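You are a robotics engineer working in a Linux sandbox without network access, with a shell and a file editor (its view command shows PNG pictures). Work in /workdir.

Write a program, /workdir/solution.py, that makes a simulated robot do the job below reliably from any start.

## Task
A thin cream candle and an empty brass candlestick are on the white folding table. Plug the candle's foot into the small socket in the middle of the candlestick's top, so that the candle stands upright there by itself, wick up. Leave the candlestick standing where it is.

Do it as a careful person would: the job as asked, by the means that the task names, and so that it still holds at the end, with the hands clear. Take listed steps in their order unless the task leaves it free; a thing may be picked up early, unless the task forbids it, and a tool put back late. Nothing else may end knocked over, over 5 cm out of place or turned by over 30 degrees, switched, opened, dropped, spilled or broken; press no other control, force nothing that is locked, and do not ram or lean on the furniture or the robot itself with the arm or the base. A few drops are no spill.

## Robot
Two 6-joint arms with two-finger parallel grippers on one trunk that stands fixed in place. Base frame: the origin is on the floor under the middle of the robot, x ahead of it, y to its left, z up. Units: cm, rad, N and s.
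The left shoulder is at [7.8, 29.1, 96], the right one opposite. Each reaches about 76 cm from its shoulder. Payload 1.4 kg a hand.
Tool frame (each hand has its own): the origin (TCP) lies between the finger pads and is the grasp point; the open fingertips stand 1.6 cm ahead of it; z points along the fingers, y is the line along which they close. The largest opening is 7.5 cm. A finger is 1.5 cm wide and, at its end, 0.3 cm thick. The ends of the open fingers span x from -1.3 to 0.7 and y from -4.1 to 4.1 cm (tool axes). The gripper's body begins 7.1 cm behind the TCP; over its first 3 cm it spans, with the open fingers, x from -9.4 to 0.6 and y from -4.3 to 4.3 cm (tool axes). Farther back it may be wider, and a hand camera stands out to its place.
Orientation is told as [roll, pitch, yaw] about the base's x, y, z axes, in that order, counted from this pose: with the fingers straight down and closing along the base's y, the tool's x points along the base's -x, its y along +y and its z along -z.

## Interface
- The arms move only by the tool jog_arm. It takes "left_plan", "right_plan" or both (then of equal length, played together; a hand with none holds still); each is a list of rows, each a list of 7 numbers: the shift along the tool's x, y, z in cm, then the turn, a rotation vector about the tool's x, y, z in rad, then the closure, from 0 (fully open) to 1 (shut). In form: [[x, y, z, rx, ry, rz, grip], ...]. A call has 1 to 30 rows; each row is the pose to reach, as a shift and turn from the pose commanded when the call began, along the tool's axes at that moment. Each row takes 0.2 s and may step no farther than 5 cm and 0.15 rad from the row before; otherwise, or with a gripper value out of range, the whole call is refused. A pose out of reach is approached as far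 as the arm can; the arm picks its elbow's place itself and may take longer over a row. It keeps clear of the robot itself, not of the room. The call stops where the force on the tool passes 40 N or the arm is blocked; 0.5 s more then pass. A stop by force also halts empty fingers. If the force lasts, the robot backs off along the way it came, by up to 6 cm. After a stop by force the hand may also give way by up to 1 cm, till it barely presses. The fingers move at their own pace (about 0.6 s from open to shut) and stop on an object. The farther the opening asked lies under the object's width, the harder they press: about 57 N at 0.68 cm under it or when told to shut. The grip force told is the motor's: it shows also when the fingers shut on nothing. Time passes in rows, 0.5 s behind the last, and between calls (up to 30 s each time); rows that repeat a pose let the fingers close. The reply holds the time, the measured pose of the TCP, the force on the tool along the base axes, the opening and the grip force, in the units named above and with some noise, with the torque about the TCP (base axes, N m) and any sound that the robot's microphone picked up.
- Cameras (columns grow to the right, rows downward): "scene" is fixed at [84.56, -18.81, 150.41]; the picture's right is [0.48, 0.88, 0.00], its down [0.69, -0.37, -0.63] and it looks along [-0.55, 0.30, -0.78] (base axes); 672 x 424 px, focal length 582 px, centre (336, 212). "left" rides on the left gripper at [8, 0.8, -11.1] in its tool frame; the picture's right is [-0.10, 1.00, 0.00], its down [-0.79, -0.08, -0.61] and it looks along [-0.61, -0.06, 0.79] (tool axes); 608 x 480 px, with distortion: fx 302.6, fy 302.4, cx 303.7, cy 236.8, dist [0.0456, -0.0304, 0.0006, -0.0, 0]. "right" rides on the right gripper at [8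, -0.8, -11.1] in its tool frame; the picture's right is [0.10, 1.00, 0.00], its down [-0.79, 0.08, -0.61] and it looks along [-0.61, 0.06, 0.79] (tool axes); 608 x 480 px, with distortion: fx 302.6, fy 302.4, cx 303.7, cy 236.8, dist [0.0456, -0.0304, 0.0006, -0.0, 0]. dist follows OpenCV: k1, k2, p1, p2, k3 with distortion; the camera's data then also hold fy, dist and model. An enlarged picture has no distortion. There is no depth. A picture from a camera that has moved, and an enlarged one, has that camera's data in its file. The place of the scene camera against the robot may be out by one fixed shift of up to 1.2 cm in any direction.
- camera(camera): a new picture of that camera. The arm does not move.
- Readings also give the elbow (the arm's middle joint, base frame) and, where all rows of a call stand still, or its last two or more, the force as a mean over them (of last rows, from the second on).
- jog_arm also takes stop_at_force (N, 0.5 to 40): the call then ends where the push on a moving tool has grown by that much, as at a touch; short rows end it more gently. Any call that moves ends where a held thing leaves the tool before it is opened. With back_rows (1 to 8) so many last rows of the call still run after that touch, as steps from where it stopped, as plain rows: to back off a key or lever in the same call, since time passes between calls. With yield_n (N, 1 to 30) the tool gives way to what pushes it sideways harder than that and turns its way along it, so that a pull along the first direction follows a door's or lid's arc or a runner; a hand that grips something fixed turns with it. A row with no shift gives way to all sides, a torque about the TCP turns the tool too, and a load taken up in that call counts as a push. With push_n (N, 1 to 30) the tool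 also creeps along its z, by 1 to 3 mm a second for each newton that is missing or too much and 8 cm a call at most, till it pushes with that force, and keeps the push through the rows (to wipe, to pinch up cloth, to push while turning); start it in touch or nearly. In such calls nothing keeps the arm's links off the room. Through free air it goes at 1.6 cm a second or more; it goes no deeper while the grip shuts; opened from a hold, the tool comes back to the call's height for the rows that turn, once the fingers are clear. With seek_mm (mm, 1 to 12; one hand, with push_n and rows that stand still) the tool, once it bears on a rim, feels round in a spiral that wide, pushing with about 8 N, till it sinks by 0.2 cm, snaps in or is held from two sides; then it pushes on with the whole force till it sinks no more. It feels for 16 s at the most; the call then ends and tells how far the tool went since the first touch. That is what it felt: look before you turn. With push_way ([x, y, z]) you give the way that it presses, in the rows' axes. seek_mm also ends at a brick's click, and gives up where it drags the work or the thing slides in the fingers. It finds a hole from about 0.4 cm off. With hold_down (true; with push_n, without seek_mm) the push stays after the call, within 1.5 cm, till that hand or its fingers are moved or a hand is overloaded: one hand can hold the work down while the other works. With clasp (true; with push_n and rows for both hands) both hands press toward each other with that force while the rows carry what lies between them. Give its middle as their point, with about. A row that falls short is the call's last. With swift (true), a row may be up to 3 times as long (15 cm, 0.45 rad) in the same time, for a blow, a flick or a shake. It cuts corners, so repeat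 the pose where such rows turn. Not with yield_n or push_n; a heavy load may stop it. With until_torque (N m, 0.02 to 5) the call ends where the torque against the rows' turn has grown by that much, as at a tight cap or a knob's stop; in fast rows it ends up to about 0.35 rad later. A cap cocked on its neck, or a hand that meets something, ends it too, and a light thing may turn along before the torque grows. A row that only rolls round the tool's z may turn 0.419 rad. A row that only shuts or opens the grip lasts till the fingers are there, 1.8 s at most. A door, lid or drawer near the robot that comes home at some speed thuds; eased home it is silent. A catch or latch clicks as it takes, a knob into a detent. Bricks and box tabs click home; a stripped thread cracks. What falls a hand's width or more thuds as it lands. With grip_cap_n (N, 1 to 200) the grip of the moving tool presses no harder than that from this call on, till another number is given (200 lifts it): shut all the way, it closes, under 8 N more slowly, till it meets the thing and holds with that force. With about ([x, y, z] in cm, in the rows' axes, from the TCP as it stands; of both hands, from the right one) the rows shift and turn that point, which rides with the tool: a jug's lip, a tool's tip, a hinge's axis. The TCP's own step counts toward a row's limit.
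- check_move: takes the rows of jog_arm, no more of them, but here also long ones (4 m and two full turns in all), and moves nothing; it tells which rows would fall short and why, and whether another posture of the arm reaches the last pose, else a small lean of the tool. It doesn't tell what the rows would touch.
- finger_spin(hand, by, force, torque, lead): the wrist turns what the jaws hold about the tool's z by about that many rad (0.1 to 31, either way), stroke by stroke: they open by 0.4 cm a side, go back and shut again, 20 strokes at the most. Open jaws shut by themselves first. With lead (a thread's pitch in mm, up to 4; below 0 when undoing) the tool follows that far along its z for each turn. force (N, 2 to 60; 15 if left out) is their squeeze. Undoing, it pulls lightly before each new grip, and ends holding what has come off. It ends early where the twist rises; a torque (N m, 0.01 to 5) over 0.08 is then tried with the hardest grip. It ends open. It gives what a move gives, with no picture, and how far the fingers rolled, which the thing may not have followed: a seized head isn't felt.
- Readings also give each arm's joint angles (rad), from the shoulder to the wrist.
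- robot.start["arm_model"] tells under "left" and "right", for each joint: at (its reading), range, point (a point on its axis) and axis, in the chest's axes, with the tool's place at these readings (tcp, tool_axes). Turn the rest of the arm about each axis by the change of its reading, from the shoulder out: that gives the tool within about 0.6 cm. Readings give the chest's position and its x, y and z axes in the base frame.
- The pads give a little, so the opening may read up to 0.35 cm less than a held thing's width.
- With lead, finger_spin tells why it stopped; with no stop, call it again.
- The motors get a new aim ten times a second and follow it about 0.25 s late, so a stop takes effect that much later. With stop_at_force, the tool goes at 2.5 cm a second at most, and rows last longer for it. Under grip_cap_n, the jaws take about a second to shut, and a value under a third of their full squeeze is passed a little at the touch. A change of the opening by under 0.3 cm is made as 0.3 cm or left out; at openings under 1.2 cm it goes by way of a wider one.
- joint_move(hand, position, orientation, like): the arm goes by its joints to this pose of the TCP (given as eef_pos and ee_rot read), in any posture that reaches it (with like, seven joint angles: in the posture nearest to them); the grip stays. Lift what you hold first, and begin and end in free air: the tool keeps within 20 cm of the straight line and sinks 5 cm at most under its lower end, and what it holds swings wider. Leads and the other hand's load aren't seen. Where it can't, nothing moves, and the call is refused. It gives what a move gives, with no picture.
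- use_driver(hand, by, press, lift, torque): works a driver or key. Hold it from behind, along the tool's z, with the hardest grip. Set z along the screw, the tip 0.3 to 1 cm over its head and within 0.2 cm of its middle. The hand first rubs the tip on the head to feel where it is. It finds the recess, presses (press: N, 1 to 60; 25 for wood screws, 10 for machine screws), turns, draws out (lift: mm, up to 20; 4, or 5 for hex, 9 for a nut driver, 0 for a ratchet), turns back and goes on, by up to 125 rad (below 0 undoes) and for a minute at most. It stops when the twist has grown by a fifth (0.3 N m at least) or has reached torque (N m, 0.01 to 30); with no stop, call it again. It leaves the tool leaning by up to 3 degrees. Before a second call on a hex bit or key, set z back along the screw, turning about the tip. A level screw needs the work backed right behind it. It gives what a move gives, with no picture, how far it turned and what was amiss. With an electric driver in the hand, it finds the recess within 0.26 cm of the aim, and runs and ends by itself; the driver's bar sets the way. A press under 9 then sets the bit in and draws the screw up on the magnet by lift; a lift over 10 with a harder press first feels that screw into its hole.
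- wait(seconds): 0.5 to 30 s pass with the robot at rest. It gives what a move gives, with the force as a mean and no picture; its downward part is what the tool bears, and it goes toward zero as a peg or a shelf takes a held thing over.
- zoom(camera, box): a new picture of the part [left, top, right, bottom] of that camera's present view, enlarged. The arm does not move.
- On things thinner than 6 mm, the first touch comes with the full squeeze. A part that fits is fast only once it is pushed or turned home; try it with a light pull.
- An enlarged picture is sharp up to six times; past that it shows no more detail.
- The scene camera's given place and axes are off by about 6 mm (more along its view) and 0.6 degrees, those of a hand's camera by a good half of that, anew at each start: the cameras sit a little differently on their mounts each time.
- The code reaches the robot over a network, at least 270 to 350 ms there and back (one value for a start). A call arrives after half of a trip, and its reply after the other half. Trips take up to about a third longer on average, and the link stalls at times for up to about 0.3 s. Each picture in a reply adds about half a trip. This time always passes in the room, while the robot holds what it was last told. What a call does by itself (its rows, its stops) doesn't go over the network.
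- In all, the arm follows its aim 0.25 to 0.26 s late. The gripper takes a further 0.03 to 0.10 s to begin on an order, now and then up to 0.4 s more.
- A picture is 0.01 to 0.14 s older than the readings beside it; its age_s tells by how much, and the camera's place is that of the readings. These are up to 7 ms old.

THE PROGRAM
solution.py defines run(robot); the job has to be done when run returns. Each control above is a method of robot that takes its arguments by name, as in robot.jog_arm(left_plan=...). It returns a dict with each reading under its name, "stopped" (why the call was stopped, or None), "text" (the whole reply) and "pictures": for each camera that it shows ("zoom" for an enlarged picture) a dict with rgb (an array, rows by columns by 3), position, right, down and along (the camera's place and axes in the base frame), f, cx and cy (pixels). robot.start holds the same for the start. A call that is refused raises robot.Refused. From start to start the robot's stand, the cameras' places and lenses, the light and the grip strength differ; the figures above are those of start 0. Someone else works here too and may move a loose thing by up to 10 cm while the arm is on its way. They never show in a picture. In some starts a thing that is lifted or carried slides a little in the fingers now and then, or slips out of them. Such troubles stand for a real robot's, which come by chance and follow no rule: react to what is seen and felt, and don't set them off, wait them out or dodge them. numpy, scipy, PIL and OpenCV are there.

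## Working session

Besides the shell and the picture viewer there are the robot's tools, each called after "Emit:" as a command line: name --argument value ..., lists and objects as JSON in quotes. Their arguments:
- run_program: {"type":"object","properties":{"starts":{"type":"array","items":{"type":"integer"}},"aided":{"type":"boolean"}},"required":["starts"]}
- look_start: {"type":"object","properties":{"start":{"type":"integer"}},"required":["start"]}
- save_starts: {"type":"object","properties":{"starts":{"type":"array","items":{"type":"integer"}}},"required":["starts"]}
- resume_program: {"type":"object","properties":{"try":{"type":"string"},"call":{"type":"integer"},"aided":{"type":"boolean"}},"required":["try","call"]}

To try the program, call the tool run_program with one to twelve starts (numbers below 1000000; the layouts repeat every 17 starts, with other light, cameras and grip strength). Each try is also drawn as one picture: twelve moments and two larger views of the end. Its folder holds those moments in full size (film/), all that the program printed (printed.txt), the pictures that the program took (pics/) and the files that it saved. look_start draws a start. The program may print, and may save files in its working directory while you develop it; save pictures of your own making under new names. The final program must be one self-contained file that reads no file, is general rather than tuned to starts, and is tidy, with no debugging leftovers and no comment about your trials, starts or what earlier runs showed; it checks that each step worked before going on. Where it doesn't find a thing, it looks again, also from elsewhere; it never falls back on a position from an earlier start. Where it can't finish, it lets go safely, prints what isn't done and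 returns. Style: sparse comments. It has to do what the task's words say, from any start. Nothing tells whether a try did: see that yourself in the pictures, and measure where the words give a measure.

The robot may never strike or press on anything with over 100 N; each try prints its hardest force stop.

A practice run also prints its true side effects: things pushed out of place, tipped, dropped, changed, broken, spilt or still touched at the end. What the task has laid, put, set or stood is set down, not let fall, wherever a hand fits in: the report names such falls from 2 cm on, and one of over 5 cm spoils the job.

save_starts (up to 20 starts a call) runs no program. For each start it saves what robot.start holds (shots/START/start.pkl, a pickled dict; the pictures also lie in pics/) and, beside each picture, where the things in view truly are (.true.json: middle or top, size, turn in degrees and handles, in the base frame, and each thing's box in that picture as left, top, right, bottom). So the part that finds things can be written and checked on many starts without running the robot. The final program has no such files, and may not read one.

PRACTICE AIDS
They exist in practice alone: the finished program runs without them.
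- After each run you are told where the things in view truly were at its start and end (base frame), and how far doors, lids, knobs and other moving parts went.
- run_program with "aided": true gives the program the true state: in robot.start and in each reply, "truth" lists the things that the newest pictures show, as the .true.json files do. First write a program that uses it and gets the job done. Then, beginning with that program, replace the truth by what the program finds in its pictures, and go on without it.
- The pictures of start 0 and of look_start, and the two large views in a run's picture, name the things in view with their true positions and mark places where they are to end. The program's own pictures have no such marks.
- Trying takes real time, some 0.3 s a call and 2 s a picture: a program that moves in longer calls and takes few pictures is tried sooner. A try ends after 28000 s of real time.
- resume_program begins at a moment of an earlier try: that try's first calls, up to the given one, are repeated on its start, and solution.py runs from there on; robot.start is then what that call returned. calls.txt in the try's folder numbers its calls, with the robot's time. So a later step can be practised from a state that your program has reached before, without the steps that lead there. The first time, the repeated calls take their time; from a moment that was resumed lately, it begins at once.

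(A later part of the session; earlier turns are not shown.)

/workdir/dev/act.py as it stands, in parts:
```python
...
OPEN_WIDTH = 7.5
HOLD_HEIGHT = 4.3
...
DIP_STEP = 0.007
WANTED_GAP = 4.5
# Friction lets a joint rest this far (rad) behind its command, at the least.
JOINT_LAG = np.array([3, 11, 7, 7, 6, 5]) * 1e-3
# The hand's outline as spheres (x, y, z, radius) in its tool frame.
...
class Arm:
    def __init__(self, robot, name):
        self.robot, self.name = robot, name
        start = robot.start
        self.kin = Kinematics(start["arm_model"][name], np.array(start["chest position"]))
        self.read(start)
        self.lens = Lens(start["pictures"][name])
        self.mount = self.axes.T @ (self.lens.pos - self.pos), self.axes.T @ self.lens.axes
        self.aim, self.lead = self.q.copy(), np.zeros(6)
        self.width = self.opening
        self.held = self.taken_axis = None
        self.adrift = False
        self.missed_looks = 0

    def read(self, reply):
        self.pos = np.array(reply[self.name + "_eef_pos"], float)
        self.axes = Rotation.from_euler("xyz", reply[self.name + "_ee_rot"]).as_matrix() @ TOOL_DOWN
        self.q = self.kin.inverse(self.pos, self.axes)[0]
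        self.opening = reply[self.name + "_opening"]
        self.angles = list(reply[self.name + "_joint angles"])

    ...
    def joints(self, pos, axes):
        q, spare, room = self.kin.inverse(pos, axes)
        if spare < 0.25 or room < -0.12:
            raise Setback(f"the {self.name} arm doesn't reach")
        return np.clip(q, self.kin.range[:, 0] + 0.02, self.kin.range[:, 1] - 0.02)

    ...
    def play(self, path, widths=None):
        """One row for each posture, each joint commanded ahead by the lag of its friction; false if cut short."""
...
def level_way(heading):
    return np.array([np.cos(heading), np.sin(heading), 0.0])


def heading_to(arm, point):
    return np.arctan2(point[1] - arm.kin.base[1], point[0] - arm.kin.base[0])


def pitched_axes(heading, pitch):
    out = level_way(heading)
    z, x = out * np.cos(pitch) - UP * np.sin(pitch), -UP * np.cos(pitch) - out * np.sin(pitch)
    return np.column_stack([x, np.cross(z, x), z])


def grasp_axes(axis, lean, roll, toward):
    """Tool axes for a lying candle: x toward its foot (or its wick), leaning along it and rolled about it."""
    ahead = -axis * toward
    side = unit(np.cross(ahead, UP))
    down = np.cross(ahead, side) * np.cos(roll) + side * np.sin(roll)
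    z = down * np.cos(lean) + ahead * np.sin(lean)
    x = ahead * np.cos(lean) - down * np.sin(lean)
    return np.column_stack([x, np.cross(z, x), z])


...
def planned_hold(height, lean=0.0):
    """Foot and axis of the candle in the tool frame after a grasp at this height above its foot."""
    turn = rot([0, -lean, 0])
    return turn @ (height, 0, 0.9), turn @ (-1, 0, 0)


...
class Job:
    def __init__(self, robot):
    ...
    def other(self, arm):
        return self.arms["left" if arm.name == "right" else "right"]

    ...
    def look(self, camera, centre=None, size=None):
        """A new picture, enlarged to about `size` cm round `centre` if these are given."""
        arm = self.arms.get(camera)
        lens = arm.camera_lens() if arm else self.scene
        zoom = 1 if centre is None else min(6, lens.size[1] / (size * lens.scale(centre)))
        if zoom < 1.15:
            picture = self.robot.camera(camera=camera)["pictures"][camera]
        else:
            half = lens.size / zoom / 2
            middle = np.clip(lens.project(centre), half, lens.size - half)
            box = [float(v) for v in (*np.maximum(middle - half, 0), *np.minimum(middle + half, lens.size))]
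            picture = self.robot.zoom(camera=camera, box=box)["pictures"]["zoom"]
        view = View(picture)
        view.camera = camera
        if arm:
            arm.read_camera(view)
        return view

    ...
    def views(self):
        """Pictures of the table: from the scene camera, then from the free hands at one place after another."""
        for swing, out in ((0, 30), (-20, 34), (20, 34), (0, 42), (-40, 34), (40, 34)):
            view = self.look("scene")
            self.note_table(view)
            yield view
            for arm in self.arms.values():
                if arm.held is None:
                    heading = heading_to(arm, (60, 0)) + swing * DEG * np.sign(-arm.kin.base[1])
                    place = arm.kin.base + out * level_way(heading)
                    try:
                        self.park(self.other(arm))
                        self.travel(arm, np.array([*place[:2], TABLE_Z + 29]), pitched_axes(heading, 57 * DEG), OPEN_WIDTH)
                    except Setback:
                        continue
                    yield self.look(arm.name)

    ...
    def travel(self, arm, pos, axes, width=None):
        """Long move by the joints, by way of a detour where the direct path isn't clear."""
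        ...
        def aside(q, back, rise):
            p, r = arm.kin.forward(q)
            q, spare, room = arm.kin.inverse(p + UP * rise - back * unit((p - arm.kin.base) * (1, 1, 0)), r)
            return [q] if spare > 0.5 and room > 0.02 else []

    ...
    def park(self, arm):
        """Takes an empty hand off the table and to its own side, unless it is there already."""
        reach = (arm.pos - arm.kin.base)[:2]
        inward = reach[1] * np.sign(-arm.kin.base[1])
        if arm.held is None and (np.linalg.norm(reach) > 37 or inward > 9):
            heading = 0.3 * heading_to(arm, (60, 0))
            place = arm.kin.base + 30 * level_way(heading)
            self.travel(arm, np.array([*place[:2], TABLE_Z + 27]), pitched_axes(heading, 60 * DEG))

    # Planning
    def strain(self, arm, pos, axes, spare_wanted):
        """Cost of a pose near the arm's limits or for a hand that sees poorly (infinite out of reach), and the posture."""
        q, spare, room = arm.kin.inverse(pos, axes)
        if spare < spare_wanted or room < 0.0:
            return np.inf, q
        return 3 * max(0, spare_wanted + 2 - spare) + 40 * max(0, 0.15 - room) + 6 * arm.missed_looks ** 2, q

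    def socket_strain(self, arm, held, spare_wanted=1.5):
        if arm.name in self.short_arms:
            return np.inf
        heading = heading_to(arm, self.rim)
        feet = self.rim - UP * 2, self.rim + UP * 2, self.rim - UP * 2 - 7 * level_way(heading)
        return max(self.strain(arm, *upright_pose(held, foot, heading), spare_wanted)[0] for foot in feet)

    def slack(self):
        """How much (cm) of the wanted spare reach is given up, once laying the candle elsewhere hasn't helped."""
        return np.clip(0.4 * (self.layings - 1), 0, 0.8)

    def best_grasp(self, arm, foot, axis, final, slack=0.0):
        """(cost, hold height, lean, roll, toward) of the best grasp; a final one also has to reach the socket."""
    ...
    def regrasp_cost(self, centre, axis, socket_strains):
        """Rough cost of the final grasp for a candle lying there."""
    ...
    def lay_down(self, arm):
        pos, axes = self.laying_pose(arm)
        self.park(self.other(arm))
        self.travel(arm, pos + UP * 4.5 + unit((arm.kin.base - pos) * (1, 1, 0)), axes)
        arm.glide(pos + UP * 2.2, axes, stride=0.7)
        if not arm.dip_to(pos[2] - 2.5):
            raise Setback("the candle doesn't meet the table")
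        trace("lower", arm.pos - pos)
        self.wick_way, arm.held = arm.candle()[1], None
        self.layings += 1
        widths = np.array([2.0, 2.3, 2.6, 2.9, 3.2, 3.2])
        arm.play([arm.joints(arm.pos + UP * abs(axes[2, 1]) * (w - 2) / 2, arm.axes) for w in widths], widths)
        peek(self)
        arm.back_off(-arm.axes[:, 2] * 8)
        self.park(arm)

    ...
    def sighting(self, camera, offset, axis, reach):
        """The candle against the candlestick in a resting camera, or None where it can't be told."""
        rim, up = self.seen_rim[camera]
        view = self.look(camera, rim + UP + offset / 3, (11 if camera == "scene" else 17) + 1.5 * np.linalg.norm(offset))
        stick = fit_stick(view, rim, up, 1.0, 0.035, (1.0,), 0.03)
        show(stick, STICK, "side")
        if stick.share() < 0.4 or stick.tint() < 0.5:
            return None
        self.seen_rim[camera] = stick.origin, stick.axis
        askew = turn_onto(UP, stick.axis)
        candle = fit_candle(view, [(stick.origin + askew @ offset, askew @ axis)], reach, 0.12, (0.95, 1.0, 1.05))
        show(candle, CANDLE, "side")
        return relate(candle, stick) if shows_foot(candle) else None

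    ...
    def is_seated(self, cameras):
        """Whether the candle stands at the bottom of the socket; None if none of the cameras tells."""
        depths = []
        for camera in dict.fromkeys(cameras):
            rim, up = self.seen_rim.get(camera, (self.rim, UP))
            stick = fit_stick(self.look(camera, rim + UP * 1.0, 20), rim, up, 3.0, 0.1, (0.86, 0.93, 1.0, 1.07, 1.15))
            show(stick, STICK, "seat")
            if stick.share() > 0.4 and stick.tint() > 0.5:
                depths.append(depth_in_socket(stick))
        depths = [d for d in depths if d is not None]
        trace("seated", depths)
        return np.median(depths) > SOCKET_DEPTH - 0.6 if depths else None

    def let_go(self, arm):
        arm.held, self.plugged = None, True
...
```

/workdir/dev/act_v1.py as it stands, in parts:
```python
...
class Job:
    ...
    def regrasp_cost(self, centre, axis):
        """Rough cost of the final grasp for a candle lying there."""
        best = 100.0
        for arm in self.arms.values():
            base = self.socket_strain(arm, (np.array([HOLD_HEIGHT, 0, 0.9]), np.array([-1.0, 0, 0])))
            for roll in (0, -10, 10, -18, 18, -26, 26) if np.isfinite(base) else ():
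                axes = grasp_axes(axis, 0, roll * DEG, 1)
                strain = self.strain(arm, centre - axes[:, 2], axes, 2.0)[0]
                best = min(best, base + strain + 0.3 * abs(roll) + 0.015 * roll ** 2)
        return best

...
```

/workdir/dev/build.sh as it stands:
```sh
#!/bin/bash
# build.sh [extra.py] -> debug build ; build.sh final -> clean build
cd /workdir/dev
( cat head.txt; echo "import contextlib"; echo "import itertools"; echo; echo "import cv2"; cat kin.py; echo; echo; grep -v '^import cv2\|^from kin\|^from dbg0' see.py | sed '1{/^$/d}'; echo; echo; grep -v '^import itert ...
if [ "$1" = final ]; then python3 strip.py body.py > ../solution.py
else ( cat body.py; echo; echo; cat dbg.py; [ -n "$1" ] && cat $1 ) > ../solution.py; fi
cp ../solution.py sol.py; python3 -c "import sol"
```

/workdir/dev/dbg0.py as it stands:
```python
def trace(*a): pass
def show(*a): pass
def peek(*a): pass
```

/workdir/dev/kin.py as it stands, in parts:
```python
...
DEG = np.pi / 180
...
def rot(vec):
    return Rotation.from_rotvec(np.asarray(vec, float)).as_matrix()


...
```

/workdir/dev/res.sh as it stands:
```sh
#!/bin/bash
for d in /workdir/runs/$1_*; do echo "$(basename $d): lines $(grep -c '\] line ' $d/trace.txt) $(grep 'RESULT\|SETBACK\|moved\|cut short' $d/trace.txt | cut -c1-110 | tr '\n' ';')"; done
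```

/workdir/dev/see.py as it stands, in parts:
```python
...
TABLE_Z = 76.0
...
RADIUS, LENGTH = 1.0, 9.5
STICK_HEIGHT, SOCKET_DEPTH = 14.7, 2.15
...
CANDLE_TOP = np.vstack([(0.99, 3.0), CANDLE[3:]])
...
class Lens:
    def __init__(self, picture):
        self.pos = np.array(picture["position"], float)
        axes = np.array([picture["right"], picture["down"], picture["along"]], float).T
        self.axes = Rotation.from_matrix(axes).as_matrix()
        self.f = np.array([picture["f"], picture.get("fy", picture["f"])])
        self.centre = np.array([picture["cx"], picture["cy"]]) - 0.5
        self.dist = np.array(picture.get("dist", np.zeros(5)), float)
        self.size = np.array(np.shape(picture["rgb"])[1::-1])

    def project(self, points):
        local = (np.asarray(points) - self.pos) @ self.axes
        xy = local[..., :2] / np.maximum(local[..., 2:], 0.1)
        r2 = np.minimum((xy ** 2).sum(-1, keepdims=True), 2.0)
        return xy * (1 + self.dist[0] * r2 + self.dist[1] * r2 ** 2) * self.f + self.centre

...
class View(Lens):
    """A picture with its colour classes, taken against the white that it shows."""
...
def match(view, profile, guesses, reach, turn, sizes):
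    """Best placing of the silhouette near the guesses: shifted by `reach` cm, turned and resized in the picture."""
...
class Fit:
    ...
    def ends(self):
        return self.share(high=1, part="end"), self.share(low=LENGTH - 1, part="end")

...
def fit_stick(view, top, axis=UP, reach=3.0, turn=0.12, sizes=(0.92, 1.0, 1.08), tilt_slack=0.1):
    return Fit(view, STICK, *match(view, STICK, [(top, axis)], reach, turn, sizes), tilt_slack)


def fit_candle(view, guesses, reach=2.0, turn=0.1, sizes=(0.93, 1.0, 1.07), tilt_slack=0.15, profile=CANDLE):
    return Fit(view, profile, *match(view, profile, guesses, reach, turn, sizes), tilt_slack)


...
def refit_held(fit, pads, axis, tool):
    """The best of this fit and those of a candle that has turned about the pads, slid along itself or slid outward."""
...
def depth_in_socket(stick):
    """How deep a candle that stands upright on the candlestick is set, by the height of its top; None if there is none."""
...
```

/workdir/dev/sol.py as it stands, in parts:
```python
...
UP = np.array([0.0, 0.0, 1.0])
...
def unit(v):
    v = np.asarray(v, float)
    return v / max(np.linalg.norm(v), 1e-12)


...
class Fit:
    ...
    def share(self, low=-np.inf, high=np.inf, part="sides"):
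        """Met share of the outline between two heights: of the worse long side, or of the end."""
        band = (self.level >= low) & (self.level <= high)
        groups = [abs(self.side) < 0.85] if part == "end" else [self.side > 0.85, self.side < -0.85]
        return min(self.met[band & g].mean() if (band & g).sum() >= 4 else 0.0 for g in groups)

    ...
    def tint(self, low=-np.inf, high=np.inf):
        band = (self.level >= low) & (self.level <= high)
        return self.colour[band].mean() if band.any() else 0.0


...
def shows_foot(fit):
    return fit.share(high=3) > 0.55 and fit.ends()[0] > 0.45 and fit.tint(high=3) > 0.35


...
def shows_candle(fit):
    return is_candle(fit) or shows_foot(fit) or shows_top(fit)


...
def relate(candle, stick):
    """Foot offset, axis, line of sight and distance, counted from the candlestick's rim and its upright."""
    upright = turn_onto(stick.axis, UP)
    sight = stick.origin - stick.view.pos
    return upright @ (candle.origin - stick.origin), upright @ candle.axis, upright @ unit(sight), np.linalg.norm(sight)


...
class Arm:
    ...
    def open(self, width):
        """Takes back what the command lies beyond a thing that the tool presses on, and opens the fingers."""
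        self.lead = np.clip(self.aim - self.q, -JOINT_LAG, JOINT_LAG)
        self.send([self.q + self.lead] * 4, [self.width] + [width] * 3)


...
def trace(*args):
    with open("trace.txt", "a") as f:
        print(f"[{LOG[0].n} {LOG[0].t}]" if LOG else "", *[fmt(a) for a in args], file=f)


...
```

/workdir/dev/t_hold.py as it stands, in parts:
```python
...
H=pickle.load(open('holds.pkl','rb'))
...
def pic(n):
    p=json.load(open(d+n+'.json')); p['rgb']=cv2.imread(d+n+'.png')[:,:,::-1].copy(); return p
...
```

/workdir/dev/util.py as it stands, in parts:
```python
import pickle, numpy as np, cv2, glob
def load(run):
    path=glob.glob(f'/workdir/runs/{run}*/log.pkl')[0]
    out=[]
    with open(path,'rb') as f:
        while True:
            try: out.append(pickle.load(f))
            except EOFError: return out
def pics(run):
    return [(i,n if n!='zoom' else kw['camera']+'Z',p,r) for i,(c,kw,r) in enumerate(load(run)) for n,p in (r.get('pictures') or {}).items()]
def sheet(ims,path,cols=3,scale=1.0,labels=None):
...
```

```bash
cd /workdir/dev; cat > t_seat.py <<'E'
import glob,re,os,pickle
from see import *
from util import load
from multiprocessing import Pool
def one(d):
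    cv2.setNumThreads(1)
    run=os.path.basename(d); L=load(run); last={}; out=[]
    for l in open(d+'/trace.txt'):
        m=re.match(r'\[(\d+) [\d.]+\] +fit (side|seat) stick (\w+) s(\S+) t(\S+) cup(\S+) \[(.*?)\] \[(.*?)\]',l)
        if '] travel' in l: last.pop(l.split()[3],None)
        if not m: continue
        o,a=np.array(m[7].split(),float),unit(np.array(m[8].split(),float))
        if m[2]=='side':
            if float(m[4])>0.4: last[m[3]]=o,a
        elif m[3] in last and float(m[4])>0.4:
            v=View(list(L[int(m[1])][2]['pictures'].values())[0]); v.camera=m[3]
            class S: pass
            s=S(); s.view,s.origin,s.axis=v,o,a
            d0=depth_in_socket(s)
            rim,up=last[m[3]]; sight=unit(rim-12*up-v.pos); shift=o-12*a-(rim-12*up)
            s.origin,s.axis=rim+shift-sight*(shift@sight),up
            d1=depth_in_socket(s)
            s.origin=rim
            d2=depth_in_socket(s)
            out.append((m[3]=='scene',float(m[6]),*[np.nan if x is None else x for x in (d0,d1,d2)]))
    return out
D=[d for d in sorted(glob.glob('/workdir/runs/02[2-4]*')+glob.glob('/workdir/runs/039*')) if os.path.exists(d+'/log.pkl')]
with Pool(2) as P: R=np.array(sum(P.map(one,D),[]))
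np.set_printoptions(precision=2,suppress=True,linewidth=200)
for sc in (0,1):
    S=R[R[:,0]==sc][:,2:]; print('scene',sc,len(S),'nan',np.isnan(S).sum(0)); print(np.nanpercentile(S,[0,5,50,95,100],axis=0).T)
E
timeout 570 python3 t_seat.py
```

```text
scene 0 77 nan [9 9 9]
[[1.39 1.58 2.19 2.3  2.37]
 [2.19 2.21 2.34 2.48 2.5 ]
 [2.13 2.15 2.21 2.26 2.3 ]]
scene 1 52 nan [2 2 2]
[[1.47 1.67 2.24 2.35 2.41]
 [1.98 2.07 2.29 2.83 3.35]
 [2.   2.09 2.25 2.45 2.61]]
```

```bash
cd /workdir/dev; python3 - <<'E'
s=open('act.py').read()
s=s.replace('''            if stick.share() > 0.4 and stick.tint() > 0.5:
                depths.append(depth_in_socket(stick))
''','''            if stick.share() > 0.4 and stick.tint() > 0.5:
                # A resting camera knows the rim better from before the hand hid it, unless the base has shifted since.
                base, sight = stick.origin - 12 * stick.axis, unit(rim - 12 * up - stick.view.pos)
                if camera in self.seen_rim and np.linalg.norm(np.cross(base - stick.view.pos, sight)) < 0.6:
                    stick.origin, stick.axis = rim, up
                depths.append(depth_in_socket(stick))
''')
s=s.replace('''        widths = np.array([2.0, 2.3, 2.6, 2.9, 3.2, 3.2])
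        arm.play([arm.joints(arm.pos + UP * abs(axes[2, 1]) * (w - 2) / 2, arm.axes) for w in widths], widths)
''','''        arm.open(2.3)
        widths = np.array([2.6, 2.9, 3.2, 3.2])
        arm.play([arm.joints(arm.pos + UP * abs(axes[2, 1]) * (w - 2) / 2, arm.axes) for w in widths], widths)
''')
s=s.replace("return relate(candle, stick) if shows_foot(candle) else None","return relate(candle, stick) if shows_foot(candle) or reach > 2 and shows_candle(candle) else None")
open('act.py','w').write(s)
E
./build.sh; cat t_cov.py
```

```text
import sys, pickle, time
from act import *
from util import *
from multiprocessing import Pool
class R: pass
r=R(); r.start=load('021_start23')[0][2]
job=Job(r)
def one(a):
    rim,c,ang=a
    job.rim=np.array([*rim,90.7]); axis=level_way(ang*DEG); foot=np.array([*c,77.])-axis*LENGTH/2
    seg=foot+axis*np.clip((job.rim-foot)@axis,0,LENGTH)
    if np.linalg.norm((seg-job.rim)[:2])<4.6: return '. '
    try:
        arm,final=job.choose_grasp(foot,axis)
        return (arm.name[0].upper() if final else arm.name[0])+' '
    except DeadEnd: return 'X '
for rim in [(72,8),(67,13),(62,8)]:
  rows={}
  for ang in (-90,-60,-120,0):
    xs=range(-9,10,3); ys=range(9,-10,-3)
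    jobs=[(rim,(rim[0]-7+dx,rim[1]-13.8+dy),ang) for dx in xs for dy in ys]
    with Pool() as p: res=p.map(one,jobs)
    for i,dx in enumerate(xs): rows.setdefault(dx,[]).append(''.join(res[i*7:i*7+7]))
  print(rim)
  for dx,v in rows.items(): print(f'{dx:3d}',' | '.join(v))
```

Emit:
run_program --starts '[100,101,102,103,104,105,106,107,108,111,112,114]'

```text
start 100: the program ran to its end; ended at 116 s after 82 calls; force stops 0; side effects: none; picture: runs/040_start100/film.png
truly, at the start (base frame, cm): wax candle middle [60.0, -0.8, 77.0], turned 0.0 degrees; brass candlestick middle [67.0, 13.0, 83.3], turned 0.0 degrees
truly, at the end (base frame, cm): wax candle middle [67.0, 13.0, 93.3], turned 93.0 degrees; brass candlestick middle [67.0, 13.0, 83.3], turned 0.0 degrees
Done: the candle stands in the candlestick.

start 101: the program ran to its end; ended at 101 s after 70 calls; force stops 0; side effects: none; picture: runs/040_start101/film.png
truly, at the start (base frame, cm): wax candle middle [60.0, -0.8, 77.0], turned 0.0 degrees; brass candlestick middle [67.0, 13.0, 83.3], turned 0.0 degrees
truly, at the end (base frame, cm): wax candle middle [67.0, 13.0, 93.3], turned 136.0 degrees; brass candlestick middle [67.0, 13.0, 83.3], turned 0.0 degrees
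Done: the candle stands in the candlestick.

start 102: the program ran to its end; ended at 101 s after 72 calls; force stops 0; side effects: none; picture: runs/040_start102/film.png
truly, at the start (base frame, cm): wax candle middle [55.0, -5.8, 77.0], turned 0.0 degrees; brass candlestick middle [62.0, 8.0, 83.3], turned 0.0 degrees
truly, at the end (base frame, cm): wax candle middle [61.9, 8.0, 93.3], turned 131.0 degrees; brass candlestick middle [61.9, 8.0, 83.3], turned 0.0 degrees
Done: the candle stands in the candlestick.

start 103: the program ran to its end; ended at 112 s after 84 calls; force stops 0; side effects: none; picture: runs/040_start103/film.png
truly, at the start (base frame, cm): wax candle middle [60.0, -5.8, 77.0], turned 0.0 degrees; brass candlestick middle [67.0, 8.0, 83.3], turned 0.0 degrees
truly, at the end (base frame, cm): wax candle middle [66.9, 8.0, 93.3], turned 69.0 degrees; brass candlestick middle [67.0, 8.0, 83.3], turned 0.0 degrees
Done: the candle stands in the candlestick.

start 104: the program ran to its end; ended at 213 s after 153 calls; force stops 0; side effects: none; picture: runs/040_start104/film.png
truly, at the start (base frame, cm): wax candle middle [65.0, -5.8, 77.0], turned 0.0 degrees; brass candlestick middle [72.0, 8.0, 83.3], turned 0.0 degrees
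truly, at the end (base frame, cm): wax candle middle [72.0, 8.0, 93.3], turned -57.0 degrees; brass candlestick middle [71.9, 8.0, 83.3], turned 0.0 degrees
Done: the candle stands in the candlestick.

start 105: the program ran to its end; ended at 127 s after 95 calls; force stops 0; side effects: none; picture: runs/040_start105/film.png
truly, at the start (base frame, cm): wax candle middle [60.0, -0.8, 77.0], turned 0.0 degrees; brass candlestick middle [67.0, 13.0, 83.3], turned 0.0 degrees
truly, at the end (base frame, cm): wax candle middle [67.0, 13.0, 93.3], turned 83.0 degrees; brass candlestick middle [67.0, 13.0, 83.3], turned 0.0 degrees
Done: the candle stands in the candlestick.

start 106: the program ran to its end; ended at 94 s after 64 calls; force stops 0; side effects: none; picture: runs/040_start106/film.png
truly, at the start (base frame, cm): wax candle middle [55.0, -5.8, 77.0], turned 0.0 degrees; brass candlestick middle [62.0, 8.0, 83.3], turned 0.0 degrees
truly, at the end (base frame, cm): wax candle middle [62.0, 8.0, 93.3], turned 128.0 degrees; brass candlestick middle [62.0, 8.0, 83.3], turned 0.0 degrees
Done: the candle stands in the candlestick.

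start 107: the program ran to its end; ended at 159 s after 122 calls; force stops 0; side effects: none; picture: runs/040_start107/film.png
truly, at the start (base frame, cm): wax candle middle [60.0, -5.8, 77.0], turned 0.0 degrees; brass candlestick middle [67.0, 8.0, 83.3], turned 0.0 degrees
truly, at the end (base frame, cm): wax candle middle [67.0, 8.0, 93.3], turned 90.0 degrees; brass candlestick middle [66.9, 8.0, 83.3], turned 0.0 degrees
Done: the candle stands in the candlestick.

start 108: the program ran to its end; ended at 114 s after 84 calls; force stops 0; side effects: none; picture: runs/040_start108/film.png
truly, at the start (base frame, cm): wax candle middle [65.0, -5.8, 77.0], turned 0.0 degrees; brass candlestick middle [72.0, 8.0, 83.3], turned 0.0 degrees
truly, at the end (base frame, cm): wax candle middle [71.9, 7.9, 93.3], turned 107.0 degrees; brass candlestick middle [72.0, 8.0, 83.3], turned 0.0 degrees
Done: the candle stands in the candlestick.

start 111: the program ran to its end; ended at 124 s after 92 calls; force stops 0; side effects: none; picture: runs/040_start111/film.png
truly, at the start (base frame, cm): wax candle middle [60.0, -5.8, 77.0], turned 0.0 degrees; brass candlestick middle [67.0, 8.0, 83.3], turned 0.0 degrees
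truly, at the end (base frame, cm): wax candle middle [67.0, 8.0, 93.3], turned 88.0 degrees; brass candlestick middle [67.0, 8.0, 83.3], turned 0.0 degrees
Done: the candle stands in the candlestick.

start 112: the program ran to its end; ended at 217 s after 142 calls; force stops 0; side effects: none; picture: runs/040_start112/film.png
truly, at the start (base frame, cm): wax candle middle [65.0, -5.8, 77.0], turned 0.0 degrees; brass candlestick middle [72.0, 8.0, 83.3], turned 0.0 degrees
truly, at the end (base frame, cm): wax candle middle [71.9, 8.0, 93.3], turned 59.0 degrees; brass candlestick middle [72.0, 8.0, 83.3], turned 0.0 degrees
Done: the candle stands in the candlestick.

start 114: the program ran to its end; ended at 172 s after 117 calls; force stops 0; side effects: none; picture: runs/040_start114/film.png
truly, at the start (base frame, cm): wax candle middle [65.0, -5.8, 77.0], turned 0.0 degrees; brass candlestick middle [72.0, 8.0, 83.3], turned 0.0 degrees
truly, at the end (base frame, cm): wax candle middle [71.9, 8.0, 93.3], turned 99.0 degrees; brass candlestick middle [72.0, 8.0, 83.3], turned 0.0 degrees
Done: the candle stands in the candlestick.
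```

```bash
cd /workdir/dev; ./res.sh 040; cat > t_ev.py <<'E'
import glob,re,sys,numpy as np
for f in sorted(sum([glob.glob(f'/workdir/runs/{r}*/trace.txt') for r in sys.argv[1:]],[])):
    prev=None; sv=None
    for l in open(f):
        if '] sink' in l: prev=None
        m=re.match(r'.*survey \[.*?\] \(\[(.*?)\] \[(.*?)\]',l)
        if m: sv=np.array(m[1].split(),float)+4.75*np.array(m[2].split(),float)
        m=re.match(r'.*hover .*\) \[(.*?)\] \[(.*?)\]',l)
        if m and sv is not None:
            c=np.array(m[1].split(),float)+4.75*np.array(m[2].split(),float)
            if np.linalg.norm((c-sv)[:2])>3.5: print(f.split('/')[3],'survey->hover',(c-sv).round(1))
            sv=None
        m=re.match(r'\[(\d+) ([\d.]+)\] held \(\[(.*?)\] \[(.*?)\]\) depth (\S+) (\S+)',l)
        if m:
            foot=np.array(m[3].split(),float); ax=np.array(m[4].split(),float)
            cur=np.array([-foot@ax,np.degrees(np.arctan2(ax[2],-ax[0])),float(m[5]),float(m[6])])
            if prev is not None and (abs(cur[0]-prev[0])>0.35 or abs(cur[1]-prev[1])>5 or abs(cur[2]-prev[2])>0.7):
                print(f.split('/')[3],m[1],prev.round(2),cur.round(2))
            prev=cur
E
python3 t_ev.py 021 022 023 024 039 040
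```

```text
040_start100: lines 4 [76 99.4] RESULT True 2.28;
040_start101: lines 3 [63 84.0] RESULT True 2.27;
040_start102: lines 4 [65 83.8] RESULT True 2.25;
040_start103: lines 4 [78 96.7] RESULT True 2.30;
040_start104: lines 6 [120 167.8] RESULT out;[147 196.9] RESULT True 2.18;
040_start105: lines 7 [58 79.0] RESULT out;[88 109.2] RESULT True 2.26;
040_start106: lines 3 [57 76.7] RESULT True 2.21;
040_start107: lines 7 [79 103.4] RESULT out;[115 142.2] RESULT True 2.41;
040_start108: lines 4 [78 97.9] RESULT True 2.02;
040_start111: lines 6 [85 106.3] RESULT True 2.33;
040_start112: lines 4 [136 200.4] RESULT True 1.96;
040_start114: lines 3 [110 153.8] RESULT True 2.15;
021_start27 survey->hover [-2.7 -2.8  0.8]
022_start27 survey->hover [-2.7 -3.4  0.7]
023_start45 37 [  4.57 -11.53   1.12   1.86] [ 4.08 -6.91  1.28  1.86]
023_start45 43 [ 4.08 -6.91  1.28  1.86] [  4.52 -10.41   1.11   1.86]
024_start27 survey->hover [-2.7 -3.4  0.7]
040_start111 survey->hover [-2.7 -2.6  0.7]
```

```bash
cd /workdir/dev; ./build.sh final; awk 'length>120 {print FILENAME":"FNR": "$0}' see.py act.py kin.py head.txt | grep -v 'trace(' ; cat > t_fuzz.py <<'E'
from t_hold import *
import warnings; warnings.simplefilter('error')
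rng=np.random.default_rng(0); bad=0
for i in range(70):
    h=H[rng.integers(len(H))]; pic=dict(h['pic'])
    if i%10==0: pic['rgb']=np.full_like(pic['rgb'],[0,255,128][i//10%3])
    v=View(pic); axes=v.axes@h['mount'][1].T; pos=v.pos-axes@h['mount'][0]
    axis=axes@rot([0,rng.uniform(-75,75)*DEG,0])@np.array([rng.choice([-1,1]),0,0]); pads=pos+axes@(0,rng.uniform(-.9,.4),1); foot=pads-axis*rng.uniform(0.5,9)
    try: f=refit_held(fit_candle(v,[(foot,axis)],0.8,0.04,(0.97,1,1.03)),pads,axis,axes); shows_candle(f); f.tint()
    except Exception as e: bad+=1; print(i,repr(e))
print('bad',bad)
E
timeout 570 python3 t_fuzz.py
```

```text
see.py:253:         mask = cv2.fillConvexPoly(np.zeros((height, width), np.uint8), cv2.convexHull(np.rint(uv - (u, v)).astype(np.int32)), 1)
see.py:267:     scores += [f.met.sum() / max(len(f.met), 1) + 0.2 * sum(f.ends()) + 0.2 * shows_candle(f) + 0.1 * (f is fit) for f in fits]
see.py:316:             spots = [view.project(tops + UP * level + side * k) for k in (-radius / 2, radius / 2, -radius - 1.2, radius + 1.2)]
see.py:337:         parts = [(abs(u) < 4.3) & (abs(v) < 0.7), (abs(u) < 4.3) & (abs(v - 2.6) < 0.6), (abs(u) < 4.3) & (abs(v + 2.6) < 0.6),
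see.py:351:     """For the candle's top and its foot: how plainly a thin dark wick sticks out, and whether the end is seen to be bare."""
see.py:400:     """How deep a candle that stands upright on the candlestick is set, by the height of its top; None if there is none."""
see.py:402:     candle = fit_candle(view, [(stick.origin - stick.axis * SOCKET_DEPTH / 2, stick.axis)], 2.0, 0.07, (0.95, 1.0, 1.05), 0.04, CANDLE_TOP)
act.py:379:                         self.travel(arm, np.array([*place[:2], TABLE_Z + 29]), pitched_axes(heading, 57 * DEG), OPEN_WIDTH)
act.py:421:                 gaps.append((np.hypot(np.maximum(aside - radius, 0), np.maximum(body[:, 2] - top, 0)) - body[:, 3]).min())
act.py:437:             wanted = np.interp(np.linspace(0, 1, len(fine)), (0, 0.3, 0.7, 1), (ends[0], WANTED_GAP, WANTED_GAP, ends[1]))
act.py:446:         routes = [[]] + [aside((arm.q + goal) / 2, *s) for s in shifts] + [aside(arm.q, *s) + aside(goal, *s) for s in shifts]
act.py:473:         """Cost of a pose near the arm's limits or for a hand that sees poorly (infinite out of reach), and the posture."""
act.py:494:         for (height, toward), lean in itertools.product(ways, (-15, -7, 0, 7, 14) if final else (-35, -25, -12, 0, 12, 24)):
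act.py:496:             base += self.socket_strain(arm, planned_hold(height, lean * DEG), 1.5 - slack) if final else 3 * abs(height - LENGTH / 2)
act.py:515:             cost, name = min((self.best_grasp(arm, foot, axis, final, self.slack())[0], name) for name, arm in self.arms.items())
act.py:577:         # The table is felt for, as the camera's height is not sure; then the lower tip stays on it as the fingers narrow.
act.py:612:         if close and not (shows_foot(fit) and np.linalg.norm(fit.origin - foot) < 0.6 and fit.axis @ axis > np.cos(7 * DEG)):
act.py:642:                 costs.append(base + self.strain(arm, centre - axes[:, 2], axes, 2.0)[0] + 0.3 * abs(roll) + 0.015 * roll ** 2)
act.py:646:         """A pose that lays the held candle where a hand can take it to the socket, or as near to that as this hand can."""
act.py:651:         socket_strains = [(a, self.socket_strain(a, planned_hold(HOLD_HEIGHT), 1.5 - self.slack())) for a in self.arms.values()]
act.py:660:                     options.append((cost + self.regrasp_cost(centre, axis, socket_strains), centre - axes @ middle, axes))
act.py:688:         """Sets the free hand's camera on the candlestick, across the carrier's line of sight; false if the way isn't free."""
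act.py:715:         view = self.look(camera, rim + UP + offset / 3, (11 if camera == "scene" else 17) + 1.5 * np.linalg.norm(offset))
act.py:737:             stick = fit_stick(candle.view, candle.origin - askew @ offset, askew @ UP, reach, 0.05, (0.93, 1.0, 1.07), 0.04)
act.py:827:         for count, (share, drag) in enumerate(((0.08, 0), (0.08, 0.1), (0.08, 0.15), (0.2, 0.1), (0.28, 0.05), (0.28, 0))):
bad 0
```

```bash
cd /workdir/dev; cp see.py see_v3.py; cp act.py act_v6.py; python3 - <<'E'
def rep(s,a,b):
    assert s.count(a)==1,(s.count(a),a)
    return s.replace(a,b)
s=open('see.py').read()
s=rep(s,'''        mask = cv2.fillConvexPoly(np.zeros((height, width), np.uint8), cv2.convexHull(np.rint(uv - (u, v)).astype(np.int32)), 1)
''','''        hull = cv2.convexHull(np.rint(uv - (u, v)).astype(np.int32))
        mask = cv2.fillConvexPoly(np.zeros((height, width), np.uint8), hull, 1)
''')
s=rep(s,'''    scores += [f.met.sum() / max(len(f.met), 1) + 0.2 * sum(f.ends()) + 0.2 * shows_candle(f) + 0.1 * (f is fit) for f in fits]
''','''    scores += [f.met.sum() / max(len(f.met), 1) + 0.2 * sum(f.ends()) + 0.2 * shows_candle(f) for f in fits]
    scores[0] += 0.1
''')
s=rep(s,'''            spots = [view.project(tops + UP * level + side * k) for k in (-radius / 2, radius / 2, -radius - 1.2, radius + 1.2)]
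''','''            offsets = -radius / 2, radius / 2, -radius - 1.2, radius + 1.2
            spots = [view.project(tops + UP * level + side * k) for k in offsets]
''')
s=rep(s,'''        parts = [(abs(u) < 4.3) & (abs(v) < 0.7), (abs(u) < 4.3) & (abs(v - 2.6) < 0.6), (abs(u) < 4.3) & (abs(v + 2.6) < 0.6),
                 (abs(abs(u) - 6.3) < 0.8) & (abs(v) < 0.7)]
''','''        along, in_line = abs(u) < 4.3, abs(v) < 0.7
        parts = [along & in_line, along & (abs(v - 2.6) < 0.6), along & (abs(v + 2.6) < 0.6),
                 in_line & (abs(abs(u) - 6.3) < 0.8)]
''')
s=rep(s,'''For the candle's top and its foot: how plainly a thin dark wick sticks out, and whether the end is seen to be bare.''','''For the candle's top and foot: how plainly a thin dark wick sticks out, and whether the end is seen bare.''')
s=rep(s,'''How deep a candle that stands upright on the candlestick is set, by the height of its top; None if there is none.''','''How deep a candle standing on the candlestick is set, by the height of its top; None if none stands there.''')
s=rep(s,'''    candle = fit_candle(view, [(stick.origin - stick.axis * SOCKET_DEPTH / 2, stick.axis)], 2.0, 0.07, (0.95, 1.0, 1.05), 0.04, CANDLE_TOP)
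''','''    guess = stick.origin - stick.axis * SOCKET_DEPTH / 2, stick.axis
    candle = fit_candle(view, [guess], 2.0, 0.07, (0.95, 1.0, 1.05), 0.04, CANDLE_TOP)
''')
s=rep(s,'''    def __init__(self, picture):
        super().__init__(picture)
''','''    def __init__(self, picture, camera=None):
        super().__init__(picture)
        self.camera = camera
''')
open('see.py','w').write(s)

s=open('act.py').read()
s=rep(s,'''        view = View(picture)
        view.camera = camera
''','''        view = View(picture, camera)
''')
s=rep(s,'''                    place = arm.kin.base + out * level_way(heading)
                    try:
                        self.park(self.other(arm))
                        self.travel(arm, np.array([*place[:2], TABLE_Z + 29]), pitched_axes(heading, 57 * DEG), OPEN_WIDTH)
''','''                    try:
                        self.park(self.other(arm))
                        self.travel(arm, *raised_pose(arm, heading, out, 29, 57 * DEG), OPEN_WIDTH)
''')
s=rep(s,'''            heading = 0.3 * heading_to(arm, (60, 0))
            place = arm.kin.base + 30 * level_way(heading)
            self.travel(arm, np.array([*place[:2], TABLE_Z + 27]), pitched_axes(heading, 60 * DEG))
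''','''            self.travel(arm, *raised_pose(arm, 0.3 * heading_to(arm, AHEAD), 30, 27, 60 * DEG))
''')
s=rep(s,"heading = heading_to(arm, (60, 0)) + swing","heading = heading_to(arm, AHEAD) + swing")
s=rep(s,"WANTED_GAP = 4.5\n","WANTED_GAP = 4.5\nAHEAD = (60, 0)\n")
s=rep(s,'''def grasp_axes(axis''','''def raised_pose(arm, heading, out, height, pitch):
    place = arm.kin.base + out * level_way(heading)
    return np.array([*place[:2], TABLE_Z + height]), pitched_axes(heading, pitch)


def grasp_axes(axis''')
s=rep(s,'''                gaps.append((np.hypot(np.maximum(aside - radius, 0), np.maximum(body[:, 2] - top, 0)) - body[:, 3]).min())
''','''                away = np.hypot(np.maximum(aside - radius, 0), np.maximum(body[:, 2] - top, 0))
                gaps.append((away - body[:, 3]).min())
''')
s=rep(s,'''            wanted = np.interp(np.linspace(0, 1, len(fine)), (0, 0.3, 0.7, 1), (ends[0], WANTED_GAP, WANTED_GAP, ends[1]))
''','''            shares = np.linspace(0, 1, len(fine))
            wanted = np.interp(shares, (0, 0.3, 0.7, 1), (ends[0], WANTED_GAP, WANTED_GAP, ends[1]))
''')
s=rep(s,'''        routes = [[]] + [aside((arm.q + goal) / 2, *s) for s in shifts] + [aside(arm.q, *s) + aside(goal, *s) for s in shifts]
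''','''        routes = [[]] + [aside((arm.q + goal) / 2, *s) for s in shifts]
        routes += [aside(arm.q, *s) + aside(goal, *s) for s in shifts]
''')
s=rep(s,'''Cost of a pose near the arm's limits or for a hand that sees poorly (infinite out of reach), and the posture.''','''Cost of a pose (high near the arm's limits and for a hand that sees poorly), and its posture.''')
s=rep(s,'''        for (height, toward), lean in itertools.product(ways, (-15, -7, 0, 7, 14) if final else (-35, -25, -12, 0, 12, 24)):
            base = 0.3 * abs(lean - 4)
            base += self.socket_strain(arm, planned_hold(height, lean * DEG), 1.5 - slack) if final else 3 * abs(height - LENGTH / 2)
''','''        leans = (-15, -7, 0, 7, 14) if final else (-35, -25, -12, 0, 12, 24)
        for (height, toward), lean in itertools.product(ways, leans):
            base = 0.3 * abs(lean - 4)
            if final:
                base += self.socket_strain(arm, planned_hold(height, lean * DEG), 1.5 - slack)
            else:
                base += 3 * abs(height - LENGTH / 2)
''')
s=rep(s,'''            cost, name = min((self.best_grasp(arm, foot, axis, final, self.slack())[0], name) for name, arm in self.arms.items())
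''','''            cost, name = min((self.best_grasp(arm, foot, axis, final, self.slack())[0], name)
                             for name, arm in self.arms.items())
''')
s=rep(s,"# The table is felt for, as the camera's height is not sure; then the lower tip stays on it as the fingers narrow.","# The camera's height is unsure, so the table is felt for; the lower tip stays on it as the fingers narrow.")
s=rep(s,'''        if close and not (shows_foot(fit) and np.linalg.norm(fit.origin - foot) < 0.6 and fit.axis @ axis > np.cos(7 * DEG)):
''','''        slid = np.linalg.norm(fit.origin - foot) > 0.6 or fit.axis @ axis < np.cos(7 * DEG)
        if close and (slid or not shows_foot(fit)):
''')
s=rep(s,'''                costs.append(base + self.strain(arm, centre - axes[:, 2], axes, 2.0)[0] + 0.3 * abs(roll) + 0.015 * roll ** 2)
''','''                strain = self.strain(arm, centre - axes[:, 2], axes, 2.0)[0]
                costs.append(base + strain + 0.3 * abs(roll) + 0.015 * roll ** 2)
''')
s=rep(s,'''A pose that lays the held candle where a hand can take it to the socket, or as near to that as this hand can.''','''A pose that lays the held candle where a hand can best take it to the socket.''')
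s=rep(s,'''        socket_strains = [(a, self.socket_strain(a, planned_hold(HOLD_HEIGHT), 1.5 - self.slack())) for a in self.arms.values()]
''','''        socket_strains = [(a, self.socket_strain(a, planned_hold(HOLD_HEIGHT), 1.5 - self.slack()))
                          for a in self.arms.values()]
''')
s=rep(s,'''                    options.append((cost + self.regrasp_cost(centre, axis, socket_strains), centre - axes @ middle, axes))
''','''                    cost += self.regrasp_cost(centre, axis, socket_strains)
                    options.append((cost, centre - axes @ middle, axes))
''')
s=rep(s,'''Sets the free hand's camera on the candlestick, across the carrier's line of sight; false if the way isn't free.''','''Aims the free hand's camera at the socket, across the carrier's line of sight; false if there is no room.''')
s=rep(s,'''        view = self.look(camera, rim + UP + offset / 3, (11 if camera == "scene" else 17) + 1.5 * np.linalg.norm(offset))
''','''        size = (11 if camera == "scene" else 17) + 1.5 * np.linalg.norm(offset)
        view = self.look(camera, rim + UP + offset / 3, size)
''')
s=rep(s,'''            stick = fit_stick(candle.view, candle.origin - askew @ offset, askew @ UP, reach, 0.05, (0.93, 1.0, 1.07), 0.04)
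''','''            rim = candle.origin - askew @ offset
            stick = fit_stick(candle.view, rim, askew @ UP, reach, 0.05, (0.93, 1.0, 1.07), 0.04)
''')
s=rep(s,'''        for count, (share, drag) in enumerate(((0.08, 0), (0.08, 0.1), (0.08, 0.15), (0.2, 0.1), (0.28, 0.05), (0.28, 0))):
''','''        for count, (share, drag) in enumerate(RIGHTING):
''')
s=rep(s,"# Friction lets a joint","# Steps that right the leaning candle in the socket: share of the lean, and the foot's drag (cm) across the rim.\nRIGHTING = (0.08, 0), (0.08, 0.1), (0.08, 0.15), (0.2, 0.1), (0.28, 0.05), (0.28, 0)\n# Friction lets a joint")
s=rep(s,"    def __init__(self, robot, name):\n",'    """One arm, commanded by postures. `held` is the foot and axis of the candle in its tool frame."""\n\n    def __init__(self, robot, name):\n')
open('act.py','w').write(s)
open('head.txt','w').write('"""Plugs the candle into the candlestick: one hand carries it, guided by both hand cameras and the scene camera."""\n')
E
./build.sh final; awk 'length>120' ../solution.py; python3 - <<'E'
import ast,collections
src=open('/workdir/solution.py').read(); t=ast.parse(src)
names=collections.Counter()
for n in ast.walk(t):
    if isinstance(n,ast.Name) and isinstance(n.ctx,ast.Load): names[n.id]+=1
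    if isinstance(n,ast.Attribute) and isinstance(n.ctx,ast.Load): names[n.attr]+=1
for n in ast.walk(t):
    if isinstance(n,(ast.FunctionDef,ast.ClassDef)) and not names[n.name] and not n.name.startswith('__'): print('unused def',n.name)
    if isinstance(n,ast.Attribute) and isinstance(n.ctx,ast.Store) and not names[n.attr]: print('unused attr',n.attr)
    if isinstance(n,ast.FunctionDef):
        loads={x.id for x in ast.walk(n) if isinstance(x,ast.Name) and isinstance(x.ctx,ast.Load)}
        st={x.id for x in ast.walk(n) if isinstance(x,ast.Name) and isinstance(x.ctx,ast.Store)}|{a.arg for a in n.args.args}
        u=st-loads-{'_'}
        if u: print(n.name,u)
for n in t.body:
    if isinstance(n,ast.Assign):
        for x in ast.walk(n.targets[0]):
            if isinstance(x,ast.Name) and not names[x.id]: print('unused const',x.id)
E
grep -n '#' ../solution.py; ./build.sh
```

```text
fuse {'axis'}
unused def run
add {'total'}
strain {'self'}
103:# Profiles as (radius, height); the candle's origin is its foot, the candlestick's the middle of its rim.
518:# Steps that right the leaning candle in the socket: share of the lean, and the foot's drag (cm) across the rim.
520:# Friction lets a joint rest this far (rad) behind its command, at the least.
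522:# The hand's outline as spheres (x, y, z, radius) in its tool frame.
805:    # Looking
920:    # Moving
979:    # Planning
1034:    # Picking up and laying down
1087:        # The camera's height is unsure, so the table is felt for; the lower tip stays on it as the fingers narrow.
1132:        # The robot hides part of the front edge, so the edge is carried on straight from where it shows.
1191:    # Plugging in
1287:        # Pressing makes the soft wrist give way outward, so the aim lies a little inward.
1363:                # A resting camera knows the rim better from before the hand hid it, unless the base has shifted since.
1376:    # The whole job
```

Emit:
run_program --starts '[109,110,113,115,116,117,118,119,120,121,122,123]'

```text
start 109: the program ran to its end; ended at 114 s after 78 calls; force stops 0; side effects: none; picture: runs/041_start109/film.png
truly, at the start (base frame, cm): wax candle middle [60.0, -0.8, 77.0], turned 0.0 degrees; brass candlestick middle [67.0, 13.0, 83.3], turned 0.0 degrees
truly, at the end (base frame, cm): wax candle middle [67.0, 13.0, 93.3], turned 67.0 degrees; brass candlestick middle [67.0, 13.0, 83.3], turned 0.0 degrees
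Done: the candle stands in the candlestick.

start 110: the program ran to its end; ended at 128 s after 94 calls; force stops 0; side effects: none; picture: runs/041_start110/film.png
truly, at the start (base frame, cm): wax candle middle [55.0, -5.8, 77.0], turned 0.0 degrees; brass candlestick middle [62.0, 8.0, 83.3], turned 0.0 degrees
truly, at the end (base frame, cm): wax candle middle [62.0, 8.0, 93.3], turned 151.0 degrees; brass candlestick middle [62.0, 8.0, 83.3], turned 0.0 degrees
Done: the candle stands in the candlestick.

start 113: the program ran to its end; ended at 166 s after 118 calls; force stops 0; side effects: none; picture: runs/041_start113/film.png
truly, at the start (base frame, cm): wax candle middle [60.0, -0.8, 77.0], turned 0.0 degrees; brass candlestick middle [67.0, 13.0, 83.3], turned 0.0 degrees
truly, at the end (base frame, cm): wax candle middle [67.0, 13.0, 93.3], turned 87.0 degrees; brass candlestick middle [67.0, 13.0, 83.3], turned 0.0 degrees
Trying again: the candle slipped out of the fingers
Done: the candle stands in the candlestick.

start 115: the program ran to its end; ended at 117 s after 85 calls; force stops 0; side effects: none; picture: runs/041_start115/film.png
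truly, at the start (base frame, cm): wax candle middle [60.0, -0.8, 77.0], turned 0.0 degrees; brass candlestick middle [67.0, 13.0, 83.3], turned 0.0 degrees
truly, at the end (base frame, cm): wax candle middle [67.0, 13.0, 93.3], turned 90.0 degrees; brass candlestick middle [67.0, 13.0, 83.3], turned 0.0 degrees
Done: the candle stands in the candlestick.

start 116: the program ran to its end; ended at 114 s after 84 calls; force stops 0; side effects: none; picture: runs/041_start116/film.png
truly, at the start (base frame, cm): wax candle middle [65.0, -5.8, 77.0], turned 0.0 degrees; brass candlestick middle [72.0, 8.0, 83.3], turned 0.0 degrees
truly, at the end (base frame, cm): wax candle middle [71.9, 8.0, 93.3], turned 91.0 degrees; brass candlestick middle [72.0, 8.0, 83.3], turned 0.0 degrees
Done: the candle stands in the candlestick.

start 117: the program ran to its end; ended at 113 s after 83 calls; force stops 0; side effects: none; picture: runs/041_start117/film.png
truly, at the start (base frame, cm): wax candle middle [60.0, -0.8, 77.0], turned 0.0 degrees; brass candlestick middle [67.0, 13.0, 83.3], turned 0.0 degrees
truly, at the end (base frame, cm): wax candle middle [67.0, 13.0, 93.3], turned 91.0 degrees; brass candlestick middle [67.0, 13.0, 83.3], turned 0.0 degrees
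Done: the candle stands in the candlestick.

start 118: the program ran to its end; ended at 126 s after 93 calls; force stops 0; side effects: none; picture: runs/041_start118/film.png
truly, at the start (base frame, cm): wax candle middle [60.0, -0.8, 77.0], turned 0.0 degrees; brass candlestick middle [67.0, 13.0, 83.3], turned 0.0 degrees
truly, at the end (base frame, cm): wax candle middle [67.0, 13.0, 93.3], turned 79.0 degrees; brass candlestick middle [67.0, 13.0, 83.3], turned 0.0 degrees
Done: the candle stands in the candlestick.

start 119: the program ran to its end; ended at 164 s after 131 calls; force stops 0; side effects: none; picture: runs/041_start119/film.png
truly, at the start (base frame, cm): wax candle middle [55.0, -5.8, 77.0], turned 0.0 degrees; brass candlestick middle [62.0, 8.0, 83.3], turned 0.0 degrees
truly, at the end (base frame, cm): wax candle middle [62.0, 8.0, 93.3], turned 129.0 degrees; brass candlestick middle [62.0, 8.0, 83.3], turned 0.0 degrees
Done: the candle stands in the candlestick.

start 120: the program ran to its end; ended at 128 s after 89 calls; force stops 0; side effects: none; picture: runs/041_start120/film.png
truly, at the start (base frame, cm): wax candle middle [60.0, -5.8, 77.0], turned 0.0 degrees; brass candlestick middle [67.0, 8.0, 83.3], turned 0.0 degrees
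truly, at the end (base frame, cm): wax candle middle [66.9, 8.0, 93.3], turned 104.0 degrees; brass candlestick middle [67.0, 8.0, 83.3], turned 0.0 degrees
Done: the candle stands in the candlestick.

start 121: the program ran to its end; ended at 211 s after 153 calls; force stops 0; side effects: none; picture: runs/041_start121/film.png
truly, at the start (base frame, cm): wax candle middle [65.0, -5.8, 77.0], turned 0.0 degrees; brass candlestick middle [72.0, 8.0, 83.3], turned 0.0 degrees
truly, at the end (base frame, cm): wax candle middle [71.9, 8.0, 93.3], turned 57.0 degrees; brass candlestick middle [72.0, 8.0, 83.3], turned 0.0 degrees
Done: the candle stands in the candlestick.

start 122: the program ran to its end; ended at 126 s after 92 calls; force stops 0; side effects: none; picture: runs/041_start122/film.png
truly, at the start (base frame, cm): wax candle middle [60.0, -0.8, 77.0], turned 0.0 degrees; brass candlestick middle [67.0, 13.0, 83.3], turned 0.0 degrees
truly, at the end (base frame, cm): wax candle middle [67.0, 13.0, 93.3], turned 90.0 degrees; brass candlestick middle [67.0, 13.0, 83.3], turned 0.0 degrees
Done: the candle stands in the candlestick.

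start 123: the program ran to its end; ended at 108 s after 78 calls; force stops 0; side effects: none; picture: runs/041_start123/film.png
truly, at the start (base frame, cm): wax candle middle [55.0, -5.8, 77.0], turned 0.0 degrees; brass candlestick middle [62.0, 8.0, 83.3], turned 0.0 degrees
truly, at the end (base frame, cm): wax candle middle [62.0, 8.0, 93.3], turned 127.0 degrees; brass candlestick middle [62.0, 8.0, 83.3], turned 0.0 degrees
Done: the candle stands in the candlestick.
```

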